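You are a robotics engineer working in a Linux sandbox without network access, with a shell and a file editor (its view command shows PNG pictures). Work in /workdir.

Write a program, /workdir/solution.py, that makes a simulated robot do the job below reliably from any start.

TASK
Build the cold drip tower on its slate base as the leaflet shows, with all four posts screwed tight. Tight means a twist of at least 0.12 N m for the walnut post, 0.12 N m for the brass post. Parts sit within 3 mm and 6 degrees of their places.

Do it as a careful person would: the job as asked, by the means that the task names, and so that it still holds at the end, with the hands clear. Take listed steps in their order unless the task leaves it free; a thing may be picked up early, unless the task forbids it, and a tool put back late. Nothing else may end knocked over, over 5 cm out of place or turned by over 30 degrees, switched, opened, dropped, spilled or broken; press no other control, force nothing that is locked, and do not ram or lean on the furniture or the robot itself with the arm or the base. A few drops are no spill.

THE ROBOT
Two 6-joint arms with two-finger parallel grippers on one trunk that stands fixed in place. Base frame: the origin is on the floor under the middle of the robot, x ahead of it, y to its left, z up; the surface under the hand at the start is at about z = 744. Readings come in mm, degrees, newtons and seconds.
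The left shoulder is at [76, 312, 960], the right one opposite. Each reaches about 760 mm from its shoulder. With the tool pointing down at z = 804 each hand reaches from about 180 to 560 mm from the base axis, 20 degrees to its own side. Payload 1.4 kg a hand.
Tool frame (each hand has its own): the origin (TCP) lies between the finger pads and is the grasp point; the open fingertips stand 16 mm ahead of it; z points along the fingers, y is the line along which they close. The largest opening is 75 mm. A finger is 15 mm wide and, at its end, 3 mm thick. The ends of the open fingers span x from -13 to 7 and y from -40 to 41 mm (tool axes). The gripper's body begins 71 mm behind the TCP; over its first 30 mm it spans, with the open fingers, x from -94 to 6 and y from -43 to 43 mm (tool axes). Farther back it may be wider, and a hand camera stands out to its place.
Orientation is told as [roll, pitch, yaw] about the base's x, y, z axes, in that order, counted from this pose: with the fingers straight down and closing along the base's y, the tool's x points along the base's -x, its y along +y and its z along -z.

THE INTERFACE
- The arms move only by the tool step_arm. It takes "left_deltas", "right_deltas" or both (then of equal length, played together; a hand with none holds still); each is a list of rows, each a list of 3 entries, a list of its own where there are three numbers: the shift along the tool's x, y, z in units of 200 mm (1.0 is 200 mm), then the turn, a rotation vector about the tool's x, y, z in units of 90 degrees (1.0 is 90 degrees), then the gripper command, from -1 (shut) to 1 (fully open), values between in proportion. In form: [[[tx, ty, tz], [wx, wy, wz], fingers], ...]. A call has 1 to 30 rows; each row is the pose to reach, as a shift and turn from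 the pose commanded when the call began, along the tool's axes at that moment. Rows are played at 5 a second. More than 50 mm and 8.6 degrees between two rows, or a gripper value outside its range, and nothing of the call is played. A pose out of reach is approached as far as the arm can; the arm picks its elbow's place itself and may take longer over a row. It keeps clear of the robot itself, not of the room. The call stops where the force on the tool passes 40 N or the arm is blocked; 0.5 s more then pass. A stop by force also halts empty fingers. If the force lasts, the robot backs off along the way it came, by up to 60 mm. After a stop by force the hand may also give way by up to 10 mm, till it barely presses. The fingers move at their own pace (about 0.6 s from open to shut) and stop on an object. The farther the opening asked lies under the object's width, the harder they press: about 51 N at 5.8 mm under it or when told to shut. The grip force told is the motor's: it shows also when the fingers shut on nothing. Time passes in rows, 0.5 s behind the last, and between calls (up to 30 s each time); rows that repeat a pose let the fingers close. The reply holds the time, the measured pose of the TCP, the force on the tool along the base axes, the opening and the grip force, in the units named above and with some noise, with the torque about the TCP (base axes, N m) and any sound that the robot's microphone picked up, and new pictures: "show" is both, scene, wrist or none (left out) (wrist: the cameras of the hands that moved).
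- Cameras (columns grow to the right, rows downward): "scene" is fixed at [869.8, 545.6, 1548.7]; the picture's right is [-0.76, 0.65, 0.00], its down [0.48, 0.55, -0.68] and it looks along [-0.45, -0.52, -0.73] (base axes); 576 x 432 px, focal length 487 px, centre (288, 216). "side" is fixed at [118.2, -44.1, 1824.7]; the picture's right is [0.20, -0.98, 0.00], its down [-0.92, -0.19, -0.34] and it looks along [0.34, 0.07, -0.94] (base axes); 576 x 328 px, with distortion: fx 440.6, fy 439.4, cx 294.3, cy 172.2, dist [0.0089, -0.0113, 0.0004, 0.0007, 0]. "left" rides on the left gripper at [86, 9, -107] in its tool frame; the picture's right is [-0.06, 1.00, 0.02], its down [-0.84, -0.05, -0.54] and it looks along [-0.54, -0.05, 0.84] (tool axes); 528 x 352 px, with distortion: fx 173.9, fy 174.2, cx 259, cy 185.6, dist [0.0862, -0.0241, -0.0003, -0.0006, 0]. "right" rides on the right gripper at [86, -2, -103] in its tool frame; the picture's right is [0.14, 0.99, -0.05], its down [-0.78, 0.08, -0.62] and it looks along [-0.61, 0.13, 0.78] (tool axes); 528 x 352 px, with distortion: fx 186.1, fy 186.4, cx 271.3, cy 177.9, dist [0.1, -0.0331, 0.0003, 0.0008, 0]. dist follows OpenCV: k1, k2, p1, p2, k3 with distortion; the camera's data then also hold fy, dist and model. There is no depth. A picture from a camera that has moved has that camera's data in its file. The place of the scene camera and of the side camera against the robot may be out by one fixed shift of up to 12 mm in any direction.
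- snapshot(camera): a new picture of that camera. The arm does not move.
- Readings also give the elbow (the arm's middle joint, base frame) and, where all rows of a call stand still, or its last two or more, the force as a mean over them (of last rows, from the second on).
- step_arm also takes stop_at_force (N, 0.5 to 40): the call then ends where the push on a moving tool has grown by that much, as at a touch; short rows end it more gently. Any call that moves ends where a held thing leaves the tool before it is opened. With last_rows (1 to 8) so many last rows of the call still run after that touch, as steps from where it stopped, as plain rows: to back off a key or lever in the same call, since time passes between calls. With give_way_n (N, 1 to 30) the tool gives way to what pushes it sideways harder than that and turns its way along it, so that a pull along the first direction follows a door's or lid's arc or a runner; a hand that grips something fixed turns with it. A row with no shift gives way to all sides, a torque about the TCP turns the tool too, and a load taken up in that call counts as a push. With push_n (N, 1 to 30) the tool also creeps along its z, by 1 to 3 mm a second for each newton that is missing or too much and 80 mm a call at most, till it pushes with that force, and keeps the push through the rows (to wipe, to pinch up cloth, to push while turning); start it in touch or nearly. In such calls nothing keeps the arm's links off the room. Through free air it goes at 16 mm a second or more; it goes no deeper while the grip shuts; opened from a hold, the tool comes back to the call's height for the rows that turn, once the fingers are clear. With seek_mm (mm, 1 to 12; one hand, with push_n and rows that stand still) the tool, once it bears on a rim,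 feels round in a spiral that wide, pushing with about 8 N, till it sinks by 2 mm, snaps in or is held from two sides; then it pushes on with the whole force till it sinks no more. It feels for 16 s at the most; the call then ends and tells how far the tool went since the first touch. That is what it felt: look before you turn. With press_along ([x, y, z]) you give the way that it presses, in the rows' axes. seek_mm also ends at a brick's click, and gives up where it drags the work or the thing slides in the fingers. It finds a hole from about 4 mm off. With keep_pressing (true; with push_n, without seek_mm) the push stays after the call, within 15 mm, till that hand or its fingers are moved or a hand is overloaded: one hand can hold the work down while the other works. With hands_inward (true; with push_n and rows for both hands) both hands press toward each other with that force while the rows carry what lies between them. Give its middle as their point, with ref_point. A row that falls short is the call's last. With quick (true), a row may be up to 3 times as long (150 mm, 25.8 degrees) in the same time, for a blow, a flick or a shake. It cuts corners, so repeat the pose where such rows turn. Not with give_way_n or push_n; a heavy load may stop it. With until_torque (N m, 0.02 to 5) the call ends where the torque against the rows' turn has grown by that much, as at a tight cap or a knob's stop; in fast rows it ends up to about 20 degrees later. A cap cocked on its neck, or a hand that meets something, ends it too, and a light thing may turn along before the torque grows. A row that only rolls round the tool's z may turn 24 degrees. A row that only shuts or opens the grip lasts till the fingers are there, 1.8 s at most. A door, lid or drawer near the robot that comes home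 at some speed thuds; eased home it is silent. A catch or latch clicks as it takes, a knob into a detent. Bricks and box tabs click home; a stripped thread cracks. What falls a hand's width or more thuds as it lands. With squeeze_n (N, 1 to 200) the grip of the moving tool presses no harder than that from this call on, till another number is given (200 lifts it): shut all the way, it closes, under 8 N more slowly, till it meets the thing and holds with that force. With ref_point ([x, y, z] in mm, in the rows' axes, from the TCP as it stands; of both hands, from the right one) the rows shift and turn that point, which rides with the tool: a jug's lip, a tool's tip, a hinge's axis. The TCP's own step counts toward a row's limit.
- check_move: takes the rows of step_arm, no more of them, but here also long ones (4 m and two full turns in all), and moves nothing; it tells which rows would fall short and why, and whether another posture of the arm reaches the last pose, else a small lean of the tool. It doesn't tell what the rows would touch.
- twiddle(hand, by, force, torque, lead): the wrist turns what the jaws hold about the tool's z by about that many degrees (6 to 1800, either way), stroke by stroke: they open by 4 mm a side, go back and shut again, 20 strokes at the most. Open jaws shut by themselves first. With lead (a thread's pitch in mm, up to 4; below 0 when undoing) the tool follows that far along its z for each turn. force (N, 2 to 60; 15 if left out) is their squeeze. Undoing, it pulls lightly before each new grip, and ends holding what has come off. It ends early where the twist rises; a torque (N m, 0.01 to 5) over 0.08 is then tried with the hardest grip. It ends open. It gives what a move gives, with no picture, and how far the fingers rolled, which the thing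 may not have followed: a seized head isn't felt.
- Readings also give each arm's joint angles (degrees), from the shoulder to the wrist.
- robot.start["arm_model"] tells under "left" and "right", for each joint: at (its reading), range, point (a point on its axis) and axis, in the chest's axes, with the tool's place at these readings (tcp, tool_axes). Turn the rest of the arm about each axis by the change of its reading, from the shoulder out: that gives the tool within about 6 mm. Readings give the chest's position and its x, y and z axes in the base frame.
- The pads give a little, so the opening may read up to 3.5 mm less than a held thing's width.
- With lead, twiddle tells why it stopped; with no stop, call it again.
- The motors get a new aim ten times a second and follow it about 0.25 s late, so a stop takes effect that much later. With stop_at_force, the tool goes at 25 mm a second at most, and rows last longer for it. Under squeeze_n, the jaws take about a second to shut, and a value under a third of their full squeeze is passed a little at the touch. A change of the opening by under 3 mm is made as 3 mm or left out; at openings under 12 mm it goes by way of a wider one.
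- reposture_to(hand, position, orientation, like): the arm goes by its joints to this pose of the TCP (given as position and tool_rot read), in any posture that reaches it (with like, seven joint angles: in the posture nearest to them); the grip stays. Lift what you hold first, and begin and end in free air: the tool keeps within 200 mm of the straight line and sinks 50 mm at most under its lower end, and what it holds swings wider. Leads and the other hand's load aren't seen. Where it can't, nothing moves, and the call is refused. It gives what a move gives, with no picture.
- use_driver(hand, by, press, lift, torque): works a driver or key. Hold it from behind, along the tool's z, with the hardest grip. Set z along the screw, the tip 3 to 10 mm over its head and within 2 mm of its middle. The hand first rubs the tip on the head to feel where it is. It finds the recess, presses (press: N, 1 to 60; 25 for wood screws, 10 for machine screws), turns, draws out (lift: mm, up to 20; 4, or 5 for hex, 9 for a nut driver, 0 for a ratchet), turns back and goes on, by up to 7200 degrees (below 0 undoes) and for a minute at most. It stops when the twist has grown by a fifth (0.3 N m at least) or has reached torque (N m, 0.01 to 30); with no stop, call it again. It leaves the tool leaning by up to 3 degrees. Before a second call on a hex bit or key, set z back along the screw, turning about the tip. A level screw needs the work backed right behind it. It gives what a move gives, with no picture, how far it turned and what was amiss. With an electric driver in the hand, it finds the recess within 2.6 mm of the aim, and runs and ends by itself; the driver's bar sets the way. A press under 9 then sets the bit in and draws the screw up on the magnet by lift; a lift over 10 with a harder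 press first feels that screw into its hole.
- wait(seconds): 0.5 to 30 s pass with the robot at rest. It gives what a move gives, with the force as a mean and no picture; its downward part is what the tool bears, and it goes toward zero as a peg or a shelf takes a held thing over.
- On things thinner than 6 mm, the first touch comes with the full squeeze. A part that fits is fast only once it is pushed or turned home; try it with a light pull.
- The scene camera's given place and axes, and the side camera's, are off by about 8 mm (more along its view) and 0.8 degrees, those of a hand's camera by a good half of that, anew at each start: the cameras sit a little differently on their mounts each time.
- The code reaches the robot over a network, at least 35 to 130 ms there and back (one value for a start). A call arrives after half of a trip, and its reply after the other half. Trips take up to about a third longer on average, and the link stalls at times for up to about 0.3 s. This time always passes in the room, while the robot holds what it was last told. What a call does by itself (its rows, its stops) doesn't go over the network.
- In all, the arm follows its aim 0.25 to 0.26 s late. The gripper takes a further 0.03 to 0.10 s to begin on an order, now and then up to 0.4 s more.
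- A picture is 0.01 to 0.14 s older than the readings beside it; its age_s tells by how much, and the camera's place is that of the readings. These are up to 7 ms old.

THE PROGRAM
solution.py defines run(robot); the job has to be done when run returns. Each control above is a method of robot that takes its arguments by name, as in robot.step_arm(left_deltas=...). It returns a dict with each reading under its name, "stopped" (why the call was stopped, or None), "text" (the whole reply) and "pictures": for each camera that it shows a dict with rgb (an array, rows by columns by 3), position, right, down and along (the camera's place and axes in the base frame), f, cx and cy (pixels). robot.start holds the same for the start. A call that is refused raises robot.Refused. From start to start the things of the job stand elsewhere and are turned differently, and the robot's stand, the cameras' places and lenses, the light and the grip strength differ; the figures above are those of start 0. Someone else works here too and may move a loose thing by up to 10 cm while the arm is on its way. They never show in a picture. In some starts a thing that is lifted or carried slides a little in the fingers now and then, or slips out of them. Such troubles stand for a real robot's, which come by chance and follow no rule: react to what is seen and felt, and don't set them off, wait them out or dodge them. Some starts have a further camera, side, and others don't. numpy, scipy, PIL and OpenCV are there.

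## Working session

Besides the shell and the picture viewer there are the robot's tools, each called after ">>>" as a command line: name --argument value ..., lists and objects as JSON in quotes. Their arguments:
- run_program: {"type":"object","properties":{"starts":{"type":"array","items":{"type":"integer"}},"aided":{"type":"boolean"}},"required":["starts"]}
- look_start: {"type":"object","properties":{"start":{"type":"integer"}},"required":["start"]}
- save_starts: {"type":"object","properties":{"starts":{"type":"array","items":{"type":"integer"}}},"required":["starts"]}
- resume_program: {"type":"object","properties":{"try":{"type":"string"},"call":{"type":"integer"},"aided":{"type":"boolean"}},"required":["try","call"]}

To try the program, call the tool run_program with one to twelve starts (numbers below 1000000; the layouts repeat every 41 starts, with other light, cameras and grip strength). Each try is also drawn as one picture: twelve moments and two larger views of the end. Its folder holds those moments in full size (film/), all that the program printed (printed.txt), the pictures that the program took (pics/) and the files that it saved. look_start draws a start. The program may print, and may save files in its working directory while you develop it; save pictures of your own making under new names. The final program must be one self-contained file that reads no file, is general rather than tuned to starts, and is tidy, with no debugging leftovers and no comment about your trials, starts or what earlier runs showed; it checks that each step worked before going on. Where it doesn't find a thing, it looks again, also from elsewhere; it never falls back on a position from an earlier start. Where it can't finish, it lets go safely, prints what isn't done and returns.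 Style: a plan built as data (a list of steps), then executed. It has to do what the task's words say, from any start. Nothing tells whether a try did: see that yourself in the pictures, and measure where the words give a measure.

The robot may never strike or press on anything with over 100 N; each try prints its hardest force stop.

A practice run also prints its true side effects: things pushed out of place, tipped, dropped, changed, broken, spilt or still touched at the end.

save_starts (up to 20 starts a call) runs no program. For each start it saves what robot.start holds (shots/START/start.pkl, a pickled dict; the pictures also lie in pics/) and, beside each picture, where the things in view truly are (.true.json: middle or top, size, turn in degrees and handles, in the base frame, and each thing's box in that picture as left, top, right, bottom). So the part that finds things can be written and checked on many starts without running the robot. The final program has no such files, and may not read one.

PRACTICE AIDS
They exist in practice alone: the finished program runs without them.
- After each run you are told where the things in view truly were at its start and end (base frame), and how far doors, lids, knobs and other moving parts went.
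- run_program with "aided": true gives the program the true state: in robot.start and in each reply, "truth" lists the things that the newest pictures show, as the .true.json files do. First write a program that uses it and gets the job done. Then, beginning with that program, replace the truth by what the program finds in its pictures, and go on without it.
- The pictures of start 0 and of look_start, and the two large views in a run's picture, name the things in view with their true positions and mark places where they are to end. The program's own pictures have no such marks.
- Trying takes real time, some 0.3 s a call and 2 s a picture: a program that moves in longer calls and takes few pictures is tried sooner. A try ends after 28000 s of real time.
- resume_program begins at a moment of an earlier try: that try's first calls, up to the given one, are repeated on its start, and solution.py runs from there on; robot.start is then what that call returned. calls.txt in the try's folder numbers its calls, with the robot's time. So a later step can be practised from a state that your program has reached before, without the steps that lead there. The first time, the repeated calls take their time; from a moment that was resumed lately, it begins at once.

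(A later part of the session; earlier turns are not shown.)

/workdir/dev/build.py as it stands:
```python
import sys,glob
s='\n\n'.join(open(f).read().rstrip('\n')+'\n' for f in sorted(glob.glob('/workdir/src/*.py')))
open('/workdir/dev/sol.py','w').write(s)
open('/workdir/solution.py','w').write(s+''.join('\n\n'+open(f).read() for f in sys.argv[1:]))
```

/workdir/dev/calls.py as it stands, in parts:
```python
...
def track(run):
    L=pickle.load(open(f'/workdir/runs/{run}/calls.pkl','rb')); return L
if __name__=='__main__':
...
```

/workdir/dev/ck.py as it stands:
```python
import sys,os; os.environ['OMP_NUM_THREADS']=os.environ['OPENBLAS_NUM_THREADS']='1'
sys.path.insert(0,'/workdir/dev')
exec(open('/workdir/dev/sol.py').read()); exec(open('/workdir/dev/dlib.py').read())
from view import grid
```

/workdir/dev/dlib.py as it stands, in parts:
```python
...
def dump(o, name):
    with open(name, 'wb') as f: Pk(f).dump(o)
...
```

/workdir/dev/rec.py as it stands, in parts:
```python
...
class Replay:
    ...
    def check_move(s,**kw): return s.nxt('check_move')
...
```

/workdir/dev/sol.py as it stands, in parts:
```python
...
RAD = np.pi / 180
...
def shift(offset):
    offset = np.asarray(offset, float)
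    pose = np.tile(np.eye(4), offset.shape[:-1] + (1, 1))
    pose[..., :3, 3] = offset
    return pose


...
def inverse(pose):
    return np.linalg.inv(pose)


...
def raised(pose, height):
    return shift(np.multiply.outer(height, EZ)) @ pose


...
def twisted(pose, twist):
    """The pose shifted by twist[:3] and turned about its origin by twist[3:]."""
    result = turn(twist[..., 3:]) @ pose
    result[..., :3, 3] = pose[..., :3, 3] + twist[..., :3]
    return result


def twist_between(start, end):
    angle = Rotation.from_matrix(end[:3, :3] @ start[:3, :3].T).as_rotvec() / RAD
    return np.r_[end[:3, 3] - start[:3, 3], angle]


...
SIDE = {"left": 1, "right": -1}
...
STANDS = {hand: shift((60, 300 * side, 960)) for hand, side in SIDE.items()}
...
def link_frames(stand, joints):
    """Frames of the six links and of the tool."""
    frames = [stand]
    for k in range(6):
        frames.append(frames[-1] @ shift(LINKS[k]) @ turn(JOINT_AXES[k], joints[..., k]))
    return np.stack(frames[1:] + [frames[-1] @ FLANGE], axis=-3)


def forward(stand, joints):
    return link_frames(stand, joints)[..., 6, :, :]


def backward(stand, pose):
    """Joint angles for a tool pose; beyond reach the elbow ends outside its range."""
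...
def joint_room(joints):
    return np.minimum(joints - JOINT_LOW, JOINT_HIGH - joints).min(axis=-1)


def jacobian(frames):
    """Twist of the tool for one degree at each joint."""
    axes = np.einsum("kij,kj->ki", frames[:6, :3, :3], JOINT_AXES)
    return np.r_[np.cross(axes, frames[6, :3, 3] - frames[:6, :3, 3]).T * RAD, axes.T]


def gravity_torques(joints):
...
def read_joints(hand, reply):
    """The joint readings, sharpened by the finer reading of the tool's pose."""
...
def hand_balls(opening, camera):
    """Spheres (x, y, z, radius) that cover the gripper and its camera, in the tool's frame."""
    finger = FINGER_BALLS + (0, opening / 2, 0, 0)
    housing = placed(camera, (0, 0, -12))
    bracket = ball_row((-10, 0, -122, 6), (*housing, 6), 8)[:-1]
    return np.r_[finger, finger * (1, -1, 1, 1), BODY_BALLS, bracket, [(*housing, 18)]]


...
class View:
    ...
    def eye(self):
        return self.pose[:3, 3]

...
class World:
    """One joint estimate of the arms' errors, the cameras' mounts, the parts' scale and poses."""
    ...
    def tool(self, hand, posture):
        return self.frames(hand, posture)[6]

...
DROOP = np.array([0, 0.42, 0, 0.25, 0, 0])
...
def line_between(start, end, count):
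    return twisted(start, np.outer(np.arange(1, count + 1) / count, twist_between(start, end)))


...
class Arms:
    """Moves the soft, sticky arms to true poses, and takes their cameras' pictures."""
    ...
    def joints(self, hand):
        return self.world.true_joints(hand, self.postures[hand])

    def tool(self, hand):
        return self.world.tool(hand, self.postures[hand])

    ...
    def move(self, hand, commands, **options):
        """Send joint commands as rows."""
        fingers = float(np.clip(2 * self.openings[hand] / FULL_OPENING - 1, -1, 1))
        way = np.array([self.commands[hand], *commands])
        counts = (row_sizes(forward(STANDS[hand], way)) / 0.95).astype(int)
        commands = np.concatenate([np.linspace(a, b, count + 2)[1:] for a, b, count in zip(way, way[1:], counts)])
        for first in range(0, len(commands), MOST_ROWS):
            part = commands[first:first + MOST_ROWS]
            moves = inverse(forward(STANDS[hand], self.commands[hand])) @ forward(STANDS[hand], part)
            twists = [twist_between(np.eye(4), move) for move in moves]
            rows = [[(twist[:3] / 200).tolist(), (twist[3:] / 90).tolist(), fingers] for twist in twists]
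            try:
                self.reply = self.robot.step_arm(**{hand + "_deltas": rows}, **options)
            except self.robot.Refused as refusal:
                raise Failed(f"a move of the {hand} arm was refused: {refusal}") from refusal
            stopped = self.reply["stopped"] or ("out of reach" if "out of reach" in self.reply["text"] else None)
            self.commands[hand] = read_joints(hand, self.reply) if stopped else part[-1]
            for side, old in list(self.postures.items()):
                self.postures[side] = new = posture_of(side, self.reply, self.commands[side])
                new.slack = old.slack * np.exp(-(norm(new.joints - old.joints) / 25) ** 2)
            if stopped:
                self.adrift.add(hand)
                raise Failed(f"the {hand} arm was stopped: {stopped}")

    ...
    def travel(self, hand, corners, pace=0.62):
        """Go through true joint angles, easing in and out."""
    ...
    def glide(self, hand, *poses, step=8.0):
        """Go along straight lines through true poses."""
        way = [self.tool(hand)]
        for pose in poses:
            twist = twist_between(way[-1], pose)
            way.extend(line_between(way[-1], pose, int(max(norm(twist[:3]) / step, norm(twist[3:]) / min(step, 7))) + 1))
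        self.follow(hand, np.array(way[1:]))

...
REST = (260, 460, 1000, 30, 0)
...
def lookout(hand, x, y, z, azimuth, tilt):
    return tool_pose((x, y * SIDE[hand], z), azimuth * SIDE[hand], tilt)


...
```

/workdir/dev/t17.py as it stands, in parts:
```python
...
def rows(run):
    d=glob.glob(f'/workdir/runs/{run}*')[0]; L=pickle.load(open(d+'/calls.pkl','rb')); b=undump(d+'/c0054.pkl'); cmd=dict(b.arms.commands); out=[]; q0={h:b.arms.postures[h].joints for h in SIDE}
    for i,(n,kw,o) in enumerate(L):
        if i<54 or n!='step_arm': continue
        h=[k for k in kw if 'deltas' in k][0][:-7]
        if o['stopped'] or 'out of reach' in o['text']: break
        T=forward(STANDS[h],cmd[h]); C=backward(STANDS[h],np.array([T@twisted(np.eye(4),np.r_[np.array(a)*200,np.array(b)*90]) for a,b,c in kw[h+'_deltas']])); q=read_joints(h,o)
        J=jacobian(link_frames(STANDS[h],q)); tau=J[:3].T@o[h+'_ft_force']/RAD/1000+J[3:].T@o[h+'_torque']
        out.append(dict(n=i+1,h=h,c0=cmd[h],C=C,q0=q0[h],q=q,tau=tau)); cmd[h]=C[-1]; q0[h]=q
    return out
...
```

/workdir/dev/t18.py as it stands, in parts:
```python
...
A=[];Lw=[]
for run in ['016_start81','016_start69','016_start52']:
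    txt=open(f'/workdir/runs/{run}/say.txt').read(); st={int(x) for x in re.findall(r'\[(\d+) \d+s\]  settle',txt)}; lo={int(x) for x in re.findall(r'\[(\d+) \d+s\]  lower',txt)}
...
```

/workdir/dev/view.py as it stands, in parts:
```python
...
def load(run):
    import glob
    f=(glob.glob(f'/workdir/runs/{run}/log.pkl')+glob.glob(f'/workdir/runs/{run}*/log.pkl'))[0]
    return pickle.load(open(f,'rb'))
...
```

View /workdir/tmp/a.png

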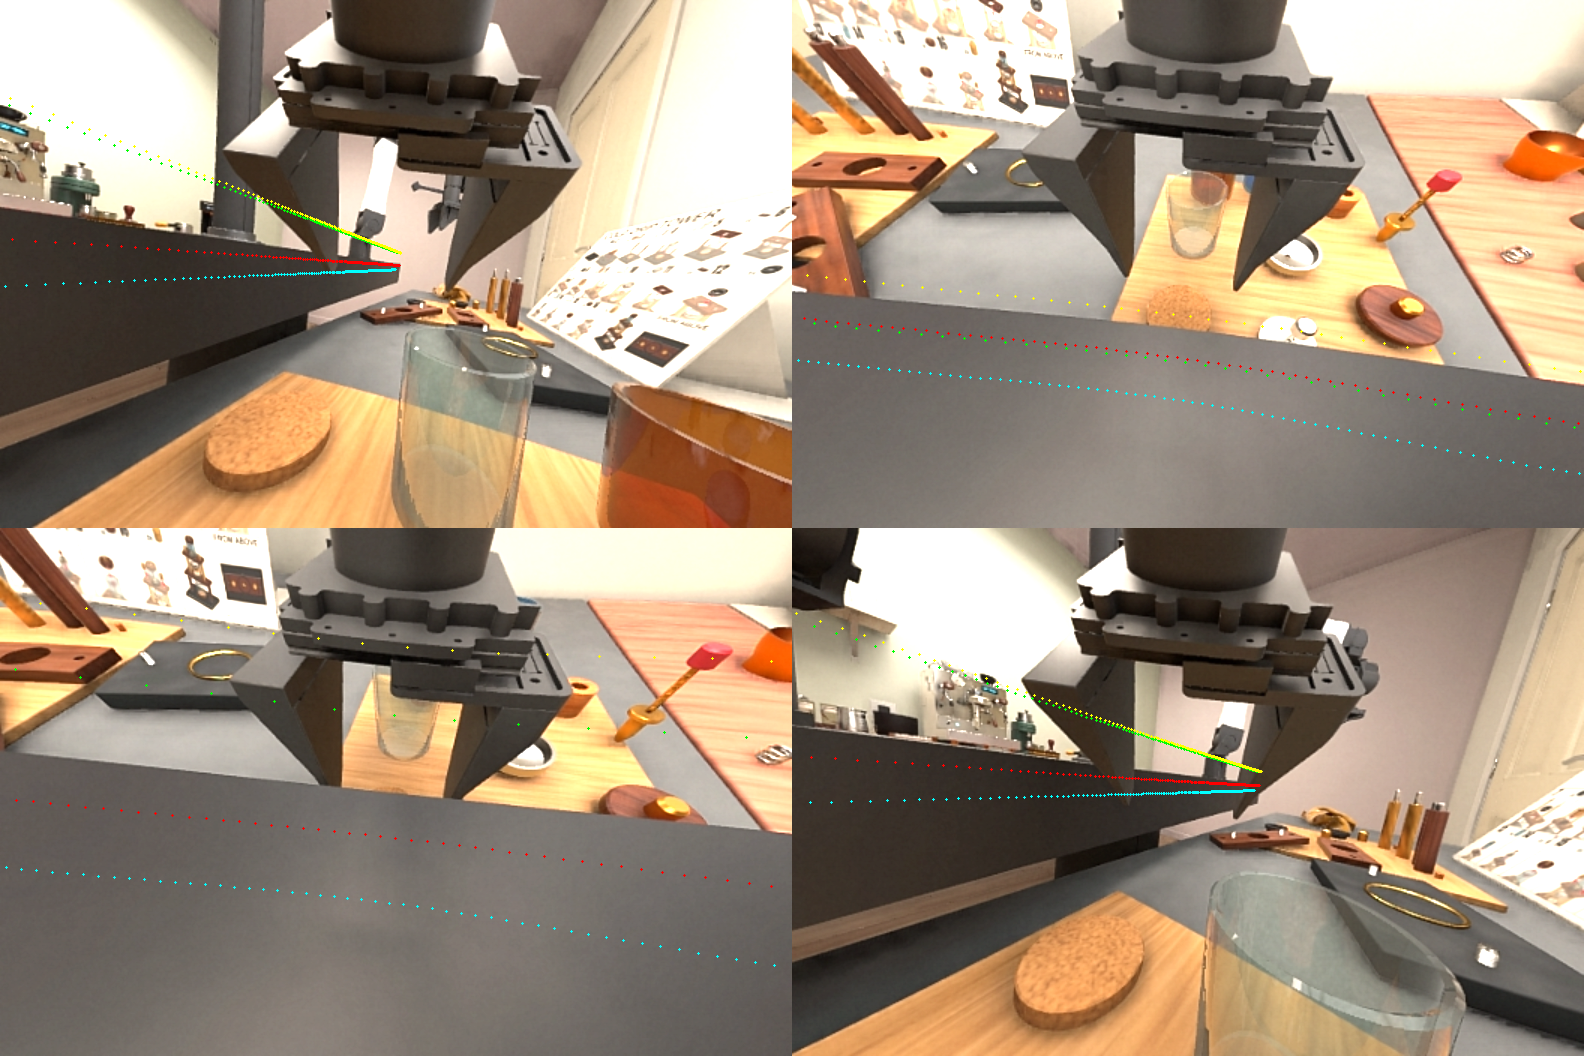

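```bash
cd /workdir/dev && cat > t20.py <<'E'
from ck import *
# stiffness from wrench readings
for run in ('016_start52','016_start69','016_start81'):
    L=pickle.load(open(f'/workdir/runs/{run}/calls.pkl','rb')); st=pickle.load(open(f'/workdir/runs/{run}/start.pkl','rb'))
    T={h:forward(STANDS[h],read_joints(h,st)) for h in SIDE}; X=[];Y=[]
    for n,kw,o in L:
        for h in SIDE:
            if h+'_deltas' in kw:
                a,b,c=kw[h+'_deltas'][-1]; T[h]=T[h]@twisted(np.eye(4),np.r_[np.array(a)*200,np.array(b)*90])
                q=read_joints(h,o); J=jacobian(link_frames(STANDS[h],q)); tau=J[:3].T@o[h+'_ft_force']/RAD/1000+J[3:].T@o[h+'_torque']
                X.append(q-backward(STANDS[h],T[h]));Y.append(tau)
        if 'out of reach' in o.get('text',''): break
    X=np.array(X);Y=np.array(Y)
    print(run,[(round(np.polyfit(X[:,k],Y[:,k],1)[0],3),round(np.polyfit(X[:,k],Y[:,k],1)[1],2),round(np.corrcoef(X[:,k],Y[:,k])[0,1],2)) for k in range(6)].__repr__().replace('np.float64',''))
E
python3 t20.py
cat > x4.py <<'E'
import pickle,time,re
def fr(q): return np.array([.35,.35,.3,.7,.84,.9])+np.array([0,.11,.11,.3,.6,0])*np.abs(gravity_torques(q))
def run(robot):
    t0=time.time(); w=World(robot.start); A=Arms(robot,w); rng=np.random.default_rng(int(abs(sum(robot.start['left_position']))*10)); out=[]; G=[]
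    for h in SIDE: w.stands[h]=STANDS[h]
    for h in sorted(SIDE,key=lambda h:-A.tool(h)[2,3]):
        t=A.tool(h); A.glide(h,raised(t,max(0,960-t[2,3])),lookout(h,*REST),step=30)
    h=('left','right')[rng.integers(2)]; S=STANDS[h]
    A.glide(h,lookout(h,330,300,980,0,0),step=30)
    here=forward(S,A.commands[h]); balls=hand_balls(75,w.mounts[h])
    while len(G)<110:
        g=lookout(h,rng.uniform(130,260),rng.uniform(-50,560),rng.uniform(760,980),rng.uniform(-110,110),rng.uniform(-30,40))
        pre=shift((90,0,20))@g; way=np.r_[line_between(here,pre,3),line_between(pre,g,26)]; q=backward(S,way)
        if joint_room(q).min()<2: continue
        tw=[twist_between(np.eye(4),inverse(here)@p) for p in way]
        try: r=robot.check_move(**{h+'_deltas':[[(t[:3]/200).tolist(),(t[3:]/90).tolist(),1.0] for t in tw]})
        except robot.Refused as e: print(e); continue
        G.append((q,r['text']))
    pickle.dump((h,w.mounts[h],G,out),open('x.pkl','wb')); print('guard',round(time.time()-t0))
    sg=np.array([1,1,-1,1,-1,1.]); wave=lambda n:np.resize((1,1,-1,-1),n)
    for k in range(6):
        while True:
            g=lookout(h,rng.uniform(280,500),rng.uniform(-120,350),rng.uniform(950,1060),rng.uniform(-80,30),rng.choice([0,10,25,50,80])); q=backward(S,g)
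            way=np.linspace(A.joints(h),q,20)
            if joint_room(q)>7 and forward(S,way)[:,2,3].min()>935 and forward(S,way)[:,0,3].max()<520: break
        try:
            A.travel(h,[q]); out.append(('travel',k,q,A.commands[h],A.postures[h].joints))
            for a in (1.1,1.4,1.8):
                for s in (1,-1):
                    A.move(h,q-DROOP+np.outer(np.r_[wave(8),0]*a*s,fr(q)*sg)); out.append((('const',a,s),k,q,A.commands[h],A.postures[h].joints))
            for rep in range(3):
                for v in ((2.2,.6,12),(1.7,.9,12),(1.7,.9,20),(1.4,.9,12)):
                    q2=backward(S,shift(rng.normal(size=3)*3)@g); sizes=np.r_[np.linspace(*v),0]
                    A.move(h,q2-DROOP+np.outer(sizes*wave(len(sizes)),fr(q)*sg)); out.append((('fade',)+v,k,q2,A.commands[h],A.postures[h].joints))
        except Failed as f: print(f); break
    pickle.dump((h,w.mounts[h],G,out),open('x.pkl','wb')); print('real',round(time.time()-t0),'sim',A.reply['time'])
E
python3 build.py x4.py; (for i in 1 2 3 4 5 6; do sleep 60; top -b -n1 | head -22; done > /tmp/top.txt 2>&1 &)
```

```text
016_start52 [((0.633), (-0.04), (0.35)), ((0.039), (0.2), (0.04)), ((1.684), (-0.27), (0.82)), ((-0.718), (0.16), (-0.43)), ((0.05), (-0.0), (0.16)), ((0.006), (-0.0), (0.04))]
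016_start69 [((-0.001), (0.0), (-0.0)), ((-0.001), (0.22), (-0.01)), ((-0.001), (0.09), (-0.02)), ((0.007), (0.02), (0.07)), ((-0.008), (-0.0), (-0.14)), ((0.002), (-0.03), (0.07))]
016_start81 [((1.277), (-0.04), (0.6)), ((-0.392), (0.14), (-0.34)), ((1.746), (0.07), (0.82)), ((-1.03), (0.51), (-0.57)), ((-0.048), (-0.0), (-0.18)), ((0.182), (-0.02), (0.66))]
```

>>> run_program --starts '[1,2,3,4,5,6,7,8,9,10,11,12]' --aided true

```text
start 1: the program ran to its end; ended at 382 s after 227 calls; force stops 0; side effects: none; picture: runs/018_start1/film.png
truly, at the start (base frame, mm): slate tower base middle [348.0, -16.0, 760.0], turned 95.0 degrees; cork coaster middle [276.0, -196.0, 759.0], turned -27.0 degrees; glass server middle [495.0, -310.0, 791.0], turned 165.0 degrees; long deck middle [206.0, 187.0, 766.0], turned -101.0 degrees; short deck middle [355.0, 186.0, 761.0], turned -96.0 degrees; black seat ring middle [219.0, 352.0, 763.0], turned -11.0 degrees; brass finial middle [316.0, 281.0, 768.0], turned 86.0 degrees; black seat ring middle [308.0, 340.0, 763.0], turned 153.0 degrees; brass finial middle [366.0, 370.0, 768.0], turned 177.0 degrees; amber grounds glass middle [506.0, -180.0, 789.0], turned 101.0 degrees; white filter middle [271.0, -309.0, 776.0], turned -178.0 degrees; drip spreader middle [371.0, -312.0, 762.0], turned 68.0 degrees; blue water glass middle [365.0, -224.0, 796.0], turned 102.0 degrees; drip nozzle middle [455.0, -403.0, 795.0], turned 119.0 degrees; walnut cover middle [372.0, -403.0, 768.0], turned -146.0 degrees; walnut post middle [420.0, 216.0, 810.0], turned -21.0 degrees
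truly, at the end (base frame, mm): slate tower base middle [348.0, -16.0, 760.0], turned 95.0 degrees; cork coaster middle [276.0, -196.0, 759.0], turned -27.0 degrees; glass server middle [495.0, -310.0, 791.0], turned 165.0 degrees; long deck middle [206.0, 187.0, 766.0], turned -101.0 degrees; short deck middle [355.0, 186.0, 761.0], turned -96.0 degrees; black seat ring middle [219.0, 352.0, 763.0], turned -11.0 degrees; brass finial middle [316.0, 281.0, 768.0], turned 86.0 degrees; black seat ring middle [308.0, 340.0, 763.0], turned 153.0 degrees; brass finial middle [366.0, 370.0, 768.0], turned 177.0 degrees; amber grounds glass middle [506.0, -180.0, 789.0], turned 101.0 degrees; white filter middle [271.0, -309.0, 776.0], turned -178.0 degrees; drip spreader middle [371.0, -312.0, 762.0], turned 68.0 degrees; blue water glass middle [365.0, -224.0, 796.0], turned 102.0 degrees; drip nozzle middle [455.0, -403.0, 795.0], turned 119.0 degrees; walnut cover middle [372.0, -403.0, 768.0], turned -146.0 degrees; walnut post middle [420.0, 216.0, 810.0], turned -21.0 degrees
guard 25
real 304 sim 381.9

start 2: the program ran to its end; ended at 388 s after 227 calls; force stops 0; side effects: none; picture: runs/018_start2/film.png
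truly, at the start (base frame, mm): slate tower base middle [391.0, -4.0, 760.0], turned -78.0 degrees; cork coaster middle [215.0, -215.0, 759.0], turned -39.0 degrees; glass server middle [305.0, -218.0, 789.0], turned 122.0 degrees; long deck middle [233.0, 120.0, 765.0], turned 46.0 degrees; short deck middle [360.0, 175.0, 760.0], turned 97.0 degrees; black seat ring middle [248.0, 237.0, 762.0], turned -145.0 degrees; brass finial middle [339.0, 275.0, 767.0], turned -162.0 degrees; black seat ring middle [363.0, 338.0, 762.0], turned -100.0 degrees; brass finial middle [411.0, 358.0, 767.0], turned -120.0 degrees; amber grounds glass middle [383.0, -232.0, 787.0], turned -89.0 degrees; white filter middle [202.0, -305.0, 774.0], turned -153.0 degrees; drip spreader middle [297.0, -319.0, 762.0], turned -7.0 degrees; blue water glass middle [403.0, -297.0, 793.0], turned -97.0 degrees; drip nozzle middle [333.0, -418.0, 792.0], turned -94.0 degrees; walnut cover middle [237.0, -393.0, 767.0], turned 61.0 degrees; walnut post middle [464.0, 226.0, 807.0], turned 57.0 degrees
truly, at the end (base frame, mm): slate tower base middle [391.0, -4.0, 760.0], turned -78.0 degrees; cork coaster middle [215.0, -215.0, 759.0], turned -39.0 degrees; glass server middle [305.0, -218.0, 789.0], turned 122.0 degrees; long deck middle [233.0, 120.0, 765.0], turned 46.0 degrees; short deck middle [360.0, 175.0, 760.0], turned 97.0 degrees; black seat ring middle [248.0, 237.0, 762.0], turned -145.0 degrees; brass finial middle [339.0, 275.0, 767.0], turned -162.0 degrees; black seat ring middle [363.0, 338.0, 762.0], turned -100.0 degrees; brass finial middle [411.0, 358.0, 767.0], turned -120.0 degrees; amber grounds glass middle [383.0, -232.0, 787.0], turned -89.0 degrees;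 white filter middle [202.0, -305.0, 774.0], turned -153.0 degrees; drip spreader middle [297.0, -319.0, 762.0], turned -7.0 degrees; blue water glass middle [403.0, -297.0, 793.0], turned -97.0 degrees; drip nozzle middle [333.0, -418.0, 792.0], turned -94.0 degrees; walnut cover middle [237.0, -393.0, 767.0], turned 61.0 degrees; walnut post middle [464.0, 226.0, 807.0], turned 57.0 degrees
guard 26
real 291 sim 388.4

start 3: the program ran to its end; ended at 389 s after 227 calls; force stops 0; side effects: none; picture: runs/018_start3/film.png
truly, at the start (base frame, mm): slate tower base middle [492.0, -71.0, 755.0], turned 10.0 degrees; cork coaster middle [394.0, -276.0, 754.0], turned 63.0 degrees; glass server middle [592.0, -285.0, 786.0], turned 132.0 degrees; long deck middle [402.0, 170.0, 762.0], turned 98.0 degrees; short deck middle [517.0, 113.0, 756.0], turned -98.0 degrees; black seat ring middle [441.0, 336.0, 758.0], turned 124.0 degrees; brass finial middle [511.0, 210.0, 763.0], turned 131.0 degrees; black seat ring middle [556.0, 298.0, 758.0], turned -86.0 degrees; brass finial middle [518.0, 270.0, 763.0], turned -17.0 degrees; amber grounds glass middle [505.0, -270.0, 784.0], turned -89.0 degrees; white filter middle [361.0, -358.0, 771.0], turned 139.0 degrees; drip spreader middle [479.0, -336.0, 758.0], turned 23.0 degrees; blue water glass middle [548.0, -397.0, 791.0], turned -37.0 degrees; drip nozzle middle [356.0, -424.0, 790.0], turned 31.0 degrees; walnut cover middle [579.0, -517.0, 763.0], turned 160.0 degrees; walnut post middle [620.0, 262.0, 805.0], turned -60.0 degrees
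truly, at the end (base frame, mm): slate tower base middle [492.0, -71.0, 755.0], turned 10.0 degrees; cork coaster middle [394.0, -276.0, 754.0], turned 63.0 degrees; glass server middle [592.0, -285.0, 786.0], turned 132.0 degrees; long deck middle [402.0, 170.0, 762.0], turned 98.0 degrees; short deck middle [517.0, 113.0, 756.0], turned -98.0 degrees; black seat ring middle [441.0, 336.0, 758.0], turned 124.0 degrees; brass finial middle [511.0, 210.0, 763.0], turned 131.0 degrees; black seat ring middle [556.0, 298.0, 758.0], turned -86.0 degrees; brass finial middle [518.0, 270.0, 763.0], turned -17.0 degrees; amber grounds glass middle [505.0, -270.0, 784.0], turned -89.0 degrees; white filter middle [361.0, -358.0, 771.0], turned 139.0 degrees; drip spreader middle [479.0, -336.0, 758.0], turned 23.0 degrees; blue water glass middle [548.0, -397.0, 791.0], turned -37.0 degrees; drip nozzle middle [356.0, -424.0, 790.0], turned 31.0 degrees; walnut cover middle [579.0, -517.0, 763.0], turned 160.0 degrees; walnut post middle [620.0, 262.0, 805.0], turned -60.0 degrees
guard 26
real 280 sim 388.7

start 4: the program ran to its end; ended at 378 s after 227 calls; force stops 0; side effects: none; picture: runs/018_start4/film.png
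truly, at the start (base frame, mm): slate tower base middle [404.0, -29.0, 747.0], turned -169.0 degrees; cork coaster middle [204.0, -193.0, 746.0], turned -162.0 degrees; glass server middle [350.0, -160.0, 774.0], turned -117.0 degrees; long deck middle [248.0, 206.0, 752.0], turned 92.0 degrees; short deck middle [323.0, 196.0, 747.0], turned 86.0 degrees; black seat ring middle [263.0, -371.0, 749.0], turned -148.0 degrees; brass finial middle [381.0, 417.0, 744.0], turned -103.0 degrees; black seat ring middle [317.0, 402.0, 740.0], turned 106.0 degrees; brass finial middle [354.0, 352.0, 753.0], turned -164.0 degrees; amber grounds glass middle [287.0, -189.0, 772.0], turned -115.0 degrees; white filter middle [200.0, -299.0, 761.0], turned -93.0 degrees; drip spreader middle [308.0, -270.0, 748.0], turned 48.0 degrees; blue water glass middle [370.0, -264.0, 779.0], turned 141.0 degrees; drip nozzle middle [365.0, -345.0, 778.0], turned -31.0 degrees; walnut cover middle [203.0, 366.0, 754.0], turned 11.0 degrees; walnut post middle [416.0, 236.0, 791.0], turned 72.0 degrees
truly, at the end (base frame, mm): slate tower base middle [404.0, -29.0, 747.0], turned -169.0 degrees; cork coaster middle [204.0, -193.0, 746.0], turned -162.0 degrees; glass server middle [350.0, -160.0, 774.0], turned -117.0 degrees; long deck middle [248.0, 206.0, 752.0], turned 92.0 degrees; short deck middle [323.0, 196.0, 747.0], turned 86.0 degrees; black seat ring middle [263.0, -371.0, 749.0], turned -148.0 degrees; brass finial middle [381.0, 417.0, 744.0], turned -103.0 degrees; black seat ring middle [317.0, 402.0, 740.0], turned 106.0 degrees; brass finial middle [354.0, 352.0, 753.0], turned -164.0 degrees; amber grounds glass middle [287.0, -189.0, 772.0], turned -115.0 degrees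; white filter middle [200.0, -299.0, 761.0], turned -93.0 degrees; drip spreader middle [308.0, -270.0, 748.0], turned 48.0 degrees; blue water glass middle [370.0, -264.0, 779.0], turned 141.0 degrees; drip nozzle middle [365.0, -345.0, 778.0], turned -31.0 degrees; walnut cover middle [203.0, 366.0, 754.0], turned 11.0 degrees; walnut post middle [416.0, 236.0, 791.0], turned 72.0 degrees
guard 23
real 284 sim 377.5

start 5: the program ran to its end; ended at 389 s after 227 calls; force stops 0; side effects: none; picture: runs/018_start5/film.png
truly, at the start (base frame, mm): slate tower base middle [414.0, 50.0, 762.0], turned 18.0 degrees; cork coaster middle [345.0, -157.0, 761.0], turned -89.0 degrees; glass server middle [499.0, -153.0, 790.0], turned 158.0 degrees; long deck middle [352.0, 249.0, 767.0], turned -93.0 degrees; short deck middle [427.0, 248.0, 762.0], turned 93.0 degrees; black seat ring middle [405.0, 399.0, 764.0], turned 85.0 degrees; brass finial middle [570.0, 365.0, 759.0], turned -175.0 degrees; black seat ring middle [486.0, 414.0, 764.0], turned -136.0 degrees; brass finial middle [323.0, 364.0, 769.0], turned -79.0 degrees; amber grounds glass middle [537.0, -287.0, 788.0], turned -92.0 degrees; white filter middle [310.0, -249.0, 776.0], turned -104.0 degrees; drip spreader middle [404.0, -263.0, 763.0], turned 65.0 degrees; blue water glass middle [408.0, -181.0, 794.0], turned 36.0 degrees; drip nozzle middle [468.0, -343.0, 793.0], turned 20.0 degrees; walnut cover middle [425.0, -397.0, 761.0], turned -5.0 degrees; walnut post middle [537.0, 377.0, 807.0], turned -107.0 degrees
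truly, at the end (base frame, mm): slate tower base middle [414.0, 50.0, 762.0], turned 18.0 degrees; cork coaster middle [345.0, -157.0, 761.0], turned -89.0 degrees; glass server middle [499.0, -153.0, 790.0], turned 158.0 degrees; long deck middle [352.0, 249.0, 767.0], turned -93.0 degrees; short deck middle [427.0, 248.0, 762.0], turned 93.0 degrees; black seat ring middle [405.0, 399.0, 764.0], turned 85.0 degrees; brass finial middle [570.0, 365.0, 759.0], turned -175.0 degrees; black seat ring middle [486.0, 414.0, 764.0], turned -136.0 degrees; brass finial middle [323.0, 364.0, 769.0], turned -79.0 degrees; amber grounds glass middle [537.0, -287.0, 788.0], turned -92.0 degrees; white filter middle [310.0, -249.0, 776.0], turned -104.0 degrees; drip spreader middle [404.0, -263.0, 763.0], turned 65.0 degrees; blue water glass middle [408.0, -181.0, 794.0], turned 36.0 degrees; drip nozzle middle [468.0, -343.0, 793.0], turned 20.0 degrees; walnut cover middle [425.0, -397.0, 761.0], turned -5.0 degrees; walnut post middle [537.0, 377.0, 807.0], turned -107.0 degrees
guard 23
real 289 sim 389.3

start 6: the program ran to its end; ended at 382 s after 227 calls; force stops 0; side effects: none; picture: runs/018_start6/film.png
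truly, at the start (base frame, mm): slate tower base middle [429.0, -3.0, 746.0], turned -95.0 degrees; cork coaster middle [244.0, -178.0, 745.0], turned 75.0 degrees; glass server middle [438.0, -191.0, 775.0], turned 122.0 degrees; long deck middle [221.0, 137.0, 751.0], turned -86.0 degrees; short deck middle [344.0, 217.0, 747.0], turned -99.0 degrees; black seat ring middle [210.0, 310.0, 749.0], turned -85.0 degrees; brass finial middle [343.0, 400.0, 753.0], turned 5.0 degrees; black seat ring middle [384.0, 402.0, 749.0], turned 171.0 degrees; brass finial middle [259.0, 354.0, 753.0], turned 128.0 degrees; amber grounds glass middle [400.0, -306.0, 773.0], turned 73.0 degrees; white filter middle [241.0, -284.0, 761.0], turned 32.0 degrees; drip spreader middle [312.0, -296.0, 748.0], turned 104.0 degrees; blue water glass middle [329.0, -178.0, 780.0], turned 75.0 degrees; drip nozzle middle [310.0, -413.0, 779.0], turned -91.0 degrees; walnut cover middle [248.0, -398.0, 753.0], turned -34.0 degrees; walnut post middle [438.0, 226.0, 794.0], turned -132.0 degrees
truly, at the end (base frame, mm): slate tower base middle [429.0, -3.0, 746.0], turned -95.0 degrees; cork coaster middle [244.0, -178.0, 745.0], turned 75.0 degrees; glass server middle [438.0, -191.0, 775.0], turned 122.0 degrees; long deck middle [221.0, 137.0, 751.0], turned -86.0 degrees; short deck middle [344.0, 217.0, 747.0], turned -99.0 degrees; black seat ring middle [210.0, 310.0, 749.0], turned -85.0 degrees; brass finial middle [343.0, 400.0, 753.0], turned 5.0 degrees; black seat ring middle [384.0, 402.0, 749.0], turned 171.0 degrees; brass finial middle [259.0, 354.0, 753.0], turned 128.0 degrees; amber grounds glass middle [400.0, -306.0, 773.0], turned 73.0 degrees; white filter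 middle [241.0, -284.0, 761.0], turned 32.0 degrees; drip spreader middle [312.0, -296.0, 748.0], turned 104.0 degrees; blue water glass middle [329.0, -178.0, 780.0], turned 75.0 degrees; drip nozzle middle [310.0, -413.0, 779.0], turned -91.0 degrees; walnut cover middle [248.0, -398.0, 753.0], turned -34.0 degrees; walnut post middle [438.0, 226.0, 794.0], turned -132.0 degrees
guard 25
real 296 sim 381.6

start 7: the program ran to its end; ended at 380 s after 227 calls; force stops 0; side effects: none; picture: runs/018_start7/film.png
truly, at the start (base frame, mm): slate tower base middle [432.0, -79.0, 764.0], turned 92.0 degrees; cork coaster middle [245.0, -292.0, 763.0], turned -144.0 degrees; glass server middle [344.0, -256.0, 796.0], turned 118.0 degrees; long deck middle [249.0, 143.0, 771.0], turned 81.0 degrees; short deck middle [345.0, 117.0, 765.0], turned -94.0 degrees; black seat ring middle [218.0, 285.0, 767.0], turned -69.0 degrees; brass finial middle [405.0, 327.0, 772.0], turned -156.0 degrees; black seat ring middle [325.0, 259.0, 767.0], turned -38.0 degrees; brass finial middle [370.0, 231.0, 772.0], turned 154.0 degrees; amber grounds glass middle [477.0, -351.0, 794.0], turned 44.0 degrees; white filter middle [283.0, -355.0, 780.0], turned 150.0 degrees; drip spreader middle [348.0, -334.0, 766.0], turned 154.0 degrees; blue water glass middle [423.0, -266.0, 801.0], turned 89.0 degrees; drip nozzle middle [234.0, -362.0, 800.0], turned -74.0 degrees; walnut cover middle [246.0, -461.0, 772.0], turned -147.0 degrees; walnut post middle [441.0, 281.0, 816.0], turned -117.0 degrees
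truly, at the end (base frame, mm): slate tower base middle [432.0, -79.0, 764.0], turned 92.0 degrees; cork coaster middle [245.0, -292.0, 763.0], turned -144.0 degrees; glass server middle [344.0, -256.0, 796.0], turned 118.0 degrees; long deck middle [249.0, 143.0, 771.0], turned 81.0 degrees; short deck middle [345.0, 117.0, 765.0], turned -94.0 degrees; black seat ring middle [218.0, 285.0, 767.0], turned -69.0 degrees; brass finial middle [405.0, 327.0, 772.0], turned -156.0 degrees; black seat ring middle [325.0, 259.0, 767.0], turned -38.0 degrees; brass finial middle [370.0, 231.0, 772.0], turned 154.0 degrees; amber grounds glass middle [477.0, -351.0, 794.0], turned 44.0 degrees; white filter middle [283.0, -355.0, 780.0], turned 150.0 degrees; drip spreader middle [348.0, -334.0, 766.0], turned 154.0 degrees; blue water glass middle [423.0, -266.0, 801.0], turned 89.0 degrees; drip nozzle middle [234.0, -362.0, 800.0], turned -74.0 degrees; walnut cover middle [246.0, -461.0, 772.0], turned -147.0 degrees; walnut post middle [441.0, 281.0, 816.0], turned -117.0 degrees
guard 25
real 293 sim 380.1

start 8: the program ran to its end; ended at 378 s after 227 calls; force stops 0; side effects: none; picture: runs/018_start8/film.png
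truly, at the start (base frame, mm): slate tower base middle [469.0, -55.0, 764.0], turned 94.0 degrees; cork coaster middle [393.0, -267.0, 763.0], turned -106.0 degrees; glass server middle [633.0, -224.0, 788.0], turned -65.0 degrees; long deck middle [381.0, 168.0, 770.0], turned 90.0 degrees; short deck middle [504.0, 196.0, 765.0], turned 146.0 degrees; black seat ring middle [383.0, 329.0, 767.0], turned 156.0 degrees; brass finial middle [616.0, 240.0, 771.0], turned 90.0 degrees; black seat ring middle [486.0, 347.0, 763.0], turned 16.0 degrees; brass finial middle [566.0, 352.0, 761.0], turned 36.0 degrees; amber grounds glass middle [476.0, -231.0, 791.0], turned 67.0 degrees; white filter middle [391.0, -363.0, 779.0], turned 99.0 degrees; drip spreader middle [460.0, -345.0, 766.0], turned -24.0 degrees; blue water glass middle [601.0, -308.0, 798.0], turned -114.0 degrees; drip nozzle middle [467.0, -428.0, 797.0], turned 160.0 degrees; walnut cover middle [372.0, -449.0, 772.0], turned 113.0 degrees; walnut post middle [584.0, 206.0, 812.0], turned 19.0 degrees
truly, at the end (base frame, mm): slate tower base middle [469.0, -55.0, 764.0], turned 94.0 degrees; cork coaster middle [393.0, -267.0, 763.0], turned -106.0 degrees; glass server middle [633.0, -224.0, 788.0], turned -65.0 degrees; long deck middle [381.0, 168.0, 770.0], turned 90.0 degrees; short deck middle [504.0, 196.0, 765.0], turned 146.0 degrees; black seat ring middle [383.0, 329.0, 767.0], turned 156.0 degrees; brass finial middle [616.0, 240.0, 771.0], turned 90.0 degrees; black seat ring middle [486.0, 347.0, 763.0], turned 16.0 degrees; brass finial middle [566.0, 352.0, 761.0], turned 36.0 degrees; amber grounds glass middle [476.0, -231.0, 791.0], turned 67.0 degrees; white filter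 middle [391.0, -363.0, 779.0], turned 99.0 degrees; drip spreader middle [460.0, -345.0, 766.0], turned -24.0 degrees; blue water glass middle [601.0, -308.0, 798.0], turned -114.0 degrees; drip nozzle middle [467.0, -428.0, 797.0], turned 160.0 degrees; walnut cover middle [372.0, -449.0, 772.0], turned 113.0 degrees; walnut post middle [584.0, 206.0, 812.0], turned 19.0 degrees
guard 22
real 281 sim 378.0

start 9: the program ran to its end; ended at 382 s after 227 calls; force stops 0; side effects: none; picture: runs/018_start9/film.png
truly, at the start (base frame, mm): slate tower base middle [392.0, -120.0, 748.0], turned 84.0 degrees; cork coaster middle [196.0, -279.0, 747.0], turned -170.0 degrees; glass server middle [355.0, -301.0, 777.0], turned -16.0 degrees; long deck middle [250.0, 159.0, 754.0], turned 90.0 degrees; short deck middle [335.0, 112.0, 749.0], turned 76.0 degrees; black seat ring middle [245.0, 286.0, 750.0], turned -13.0 degrees; brass finial middle [303.0, 288.0, 755.0], turned 154.0 degrees; black seat ring middle [406.0, 260.0, 750.0], turned -134.0 degrees; brass finial middle [475.0, 144.0, 745.0], turned 145.0 degrees; amber grounds glass middle [289.0, -286.0, 775.0], turned -2.0 degrees; white filter middle [182.0, -381.0, 763.0], turned -105.0 degrees; drip spreader middle [252.0, -389.0, 750.0], turned 112.0 degrees; blue water glass middle [417.0, -370.0, 772.0], turned 106.0 degrees; drip nozzle middle [342.0, -507.0, 781.0], turned 135.0 degrees; walnut cover middle [204.0, -458.0, 755.0], turned -97.0 degrees; walnut post middle [453.0, 251.0, 795.0], turned 160.0 degrees
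truly, at the end (base frame, mm): slate tower base middle [392.0, -120.0, 748.0], turned 84.0 degrees; cork coaster middle [196.0, -279.0, 747.0], turned -170.0 degrees; glass server middle [355.0, -301.0, 777.0], turned -16.0 degrees; long deck middle [250.0, 159.0, 754.0], turned 90.0 degrees; short deck middle [335.0, 112.0, 749.0], turned 76.0 degrees; black seat ring middle [245.0, 286.0, 750.0], turned -13.0 degrees; brass finial middle [303.0, 288.0, 755.0], turned 154.0 degrees; black seat ring middle [406.0, 260.0, 750.0], turned -134.0 degrees; brass finial middle [475.0, 144.0, 745.0], turned 145.0 degrees; amber grounds glass middle [289.0, -286.0, 775.0], turned -2.0 degrees; white filter middle [182.0, -381.0, 763.0], turned -105.0 degrees; drip spreader middle [252.0, -389.0, 750.0], turned 112.0 degrees; blue water glass middle [417.0, -370.0, 772.0], turned 106.0 degrees; drip nozzle middle [342.0, -507.0, 781.0], turned 135.0 degrees; walnut cover middle [204.0, -458.0, 755.0], turned -97.0 degrees; walnut post middle [453.0, 251.0, 795.0], turned 160.0 degrees
guard 23
real 290 sim 381.6

start 10: the program ran to its end; ended at 382 s after 227 calls; force stops 0; side effects: none; picture: runs/018_start10/film.png
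truly, at the start (base frame, mm): slate tower base middle [461.0, -69.0, 761.0], turned -95.0 degrees; cork coaster middle [328.0, -239.0, 760.0], turned 111.0 degrees; glass server middle [521.0, -272.0, 788.0], turned 16.0 degrees; long deck middle [530.0, 155.0, 757.0], turned -83.0 degrees; short deck middle [272.0, 26.0, 757.0], turned -99.0 degrees; black seat ring middle [252.0, 252.0, 763.0], turned 180.0 degrees; brass finial middle [338.0, 288.0, 768.0], turned 132.0 degrees; black seat ring middle [380.0, 321.0, 763.0], turned -115.0 degrees; brass finial middle [490.0, 339.0, 758.0], turned -21.0 degrees; amber grounds glass middle [395.0, -269.0, 786.0], turned -173.0 degrees; white filter middle [342.0, -344.0, 775.0], turned -146.0 degrees; drip spreader middle [444.0, -327.0, 763.0], turned -65.0 degrees; blue water glass middle [492.0, -217.0, 793.0], turned -168.0 degrees; drip nozzle middle [288.0, -425.0, 783.0], turned -176.0 degrees; walnut cover middle [476.0, -413.0, 768.0], turned -118.0 degrees; walnut post middle [476.0, 244.0, 805.0], turned -69.0 degrees
truly, at the end (base frame, mm): slate tower base middle [461.0, -69.0, 761.0], turned -95.0 degrees; cork coaster middle [328.0, -239.0, 760.0], turned 111.0 degrees; glass server middle [521.0, -272.0, 788.0], turned 16.0 degrees; long deck middle [530.0, 155.0, 757.0], turned -83.0 degrees; short deck middle [272.0, 26.0, 757.0], turned -99.0 degrees; black seat ring middle [252.0, 252.0, 763.0], turned 180.0 degrees; brass finial middle [338.0, 288.0, 768.0], turned 132.0 degrees; black seat ring middle [380.0, 321.0, 763.0], turned -115.0 degrees; brass finial middle [490.0, 339.0, 758.0], turned -21.0 degrees; amber grounds glass middle [395.0, -269.0, 786.0], turned -173.0 degrees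; white filter middle [342.0, -344.0, 775.0], turned -146.0 degrees; drip spreader middle [444.0, -327.0, 763.0], turned -65.0 degrees; blue water glass middle [492.0, -217.0, 793.0], turned -168.0 degrees; drip nozzle middle [288.0, -425.0, 783.0], turned -176.0 degrees; walnut cover middle [476.0, -413.0, 768.0], turned -118.0 degrees; walnut post middle [476.0, 244.0, 805.0], turned -69.0 degrees
guard 25
real 293 sim 381.5

start 11: the program ran to its end; ended at 380 s after 227 calls; force stops 0; side effects: none; picture: runs/018_start11/film.png
truly, at the start (base frame, mm): slate tower base middle [376.0, 96.0, 751.0], turned 92.0 degrees; cork coaster middle [328.0, 456.0, 750.0], turned 128.0 degrees; glass server middle [517.0, 385.0, 783.0], turned 110.0 degrees; long deck middle [349.0, -230.0, 758.0], turned 91.0 degrees; short deck middle [462.0, -249.0, 752.0], turned 103.0 degrees; black seat ring middle [344.0, -68.0, 754.0], turned -116.0 degrees; brass finial middle [357.0, -113.0, 759.0], turned -99.0 degrees; black seat ring middle [471.0, -123.0, 754.0], turned -50.0 degrees; brass finial middle [586.0, -82.0, 759.0], turned -21.0 degrees; amber grounds glass middle [409.0, 446.0, 780.0], turned -7.0 degrees; white filter middle [332.0, 381.0, 767.0], turned -50.0 degrees; drip spreader middle [431.0, 371.0, 753.0], turned -132.0 degrees; blue water glass middle [537.0, 469.0, 788.0], turned 121.0 degrees; drip nozzle middle [560.0, 254.0, 787.0], turned 159.0 degrees; walnut cover middle [300.0, 240.0, 759.0], turned 14.0 degrees; walnut post middle [554.0, -285.0, 802.0], turned -144.0 degrees
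truly, at the end (base frame, mm): slate tower base middle [376.0, 96.0, 751.0], turned 92.0 degrees; cork coaster middle [328.0, 456.0, 750.0], turned 128.0 degrees; glass server middle [517.0, 385.0, 783.0], turned 110.0 degrees; long deck middle [349.0, -230.0, 758.0], turned 91.0 degrees; short deck middle [462.0, -249.0, 752.0], turned 103.0 degrees; black seat ring middle [344.0, -68.0, 754.0], turned -116.0 degrees; brass finial middle [357.0, -113.0, 759.0], turned -99.0 degrees; black seat ring middle [471.0, -123.0, 754.0], turned -50.0 degrees; brass finial middle [586.0, -82.0, 759.0], turned -21.0 degrees; amber grounds glass middle [409.0, 446.0, 780.0], turned -7.0 degrees; white filter middle [332.0, 381.0, 767.0], turned -50.0 degrees; drip spreader middle [431.0, 371.0, 753.0], turned -132.0 degrees; blue water glass middle [537.0, 469.0, 788.0], turned 121.0 degrees; drip nozzle middle [560.0, 254.0, 787.0], turned 159.0 degrees; walnut cover middle [300.0, 240.0, 759.0], turned 14.0 degrees; walnut post middle [554.0, -285.0, 802.0], turned -144.0 degrees
guard 21
real 278 sim 380.4

start 12: the program ran to its end; ended at 375 s after 227 calls; force stops 0; side effects: none; picture: runs/018_start12/film.png
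truly, at the start (base frame, mm): slate tower base middle [394.0, -76.0, 751.0], turned -15.0 degrees; cork coaster middle [312.0, -226.0, 750.0], turned -25.0 degrees; glass server middle [524.0, -227.0, 781.0], turned -155.0 degrees; long deck middle [330.0, 144.0, 757.0], turned -97.0 degrees; short deck middle [442.0, 128.0, 752.0], turned -50.0 degrees; black seat ring middle [336.0, 377.0, 744.0], turned -115.0 degrees; brass finial middle [396.0, 276.0, 759.0], turned -119.0 degrees; black seat ring middle [469.0, 315.0, 754.0], turned 82.0 degrees; brass finial middle [419.0, 245.0, 759.0], turned 91.0 degrees; amber grounds glass middle [390.0, -240.0, 779.0], turned 138.0 degrees; white filter middle [289.0, -321.0, 766.0], turned 37.0 degrees; drip spreader middle [396.0, -309.0, 753.0], turned -106.0 degrees; blue water glass middle [475.0, -336.0, 786.0], turned 101.0 degrees; drip nozzle middle [406.0, -407.0, 785.0], turned 150.0 degrees; walnut cover middle [274.0, -394.0, 759.0], turned 172.0 degrees; walnut post middle [507.0, 244.0, 800.0], turned 174.0 degrees
truly, at the end (base frame, mm): slate tower base middle [394.0, -76.0, 751.0], turned -15.0 degrees; cork coaster middle [312.0, -226.0, 750.0], turned -25.0 degrees; glass server middle [524.0, -227.0, 781.0], turned -155.0 degrees; long deck middle [330.0, 144.0, 757.0], turned -97.0 degrees; short deck middle [442.0, 128.0, 752.0], turned -50.0 degrees; black seat ring middle [336.0, 377.0, 744.0], turned -115.0 degrees; brass finial middle [396.0, 276.0, 759.0], turned -119.0 degrees; black seat ring middle [469.0, 315.0, 754.0], turned 82.0 degrees; brass finial middle [419.0, 245.0, 759.0], turned 91.0 degrees; amber grounds glass middle [390.0, -240.0, 779.0], turned 138.0 degrees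; white filter middle [289.0, -321.0, 766.0], turned 37.0 degrees; drip spreader middle [396.0, -309.0, 753.0], turned -106.0 degrees; blue water glass middle [475.0, -336.0, 786.0], turned 101.0 degrees; drip nozzle middle [406.0, -407.0, 785.0], turned 150.0 degrees; walnut cover middle [274.0, -394.0, 759.0], turned 172.0 degrees; walnut post middle [507.0, 244.0, 800.0], turned 174.0 degrees
guard 20
real 277 sim 374.5
```

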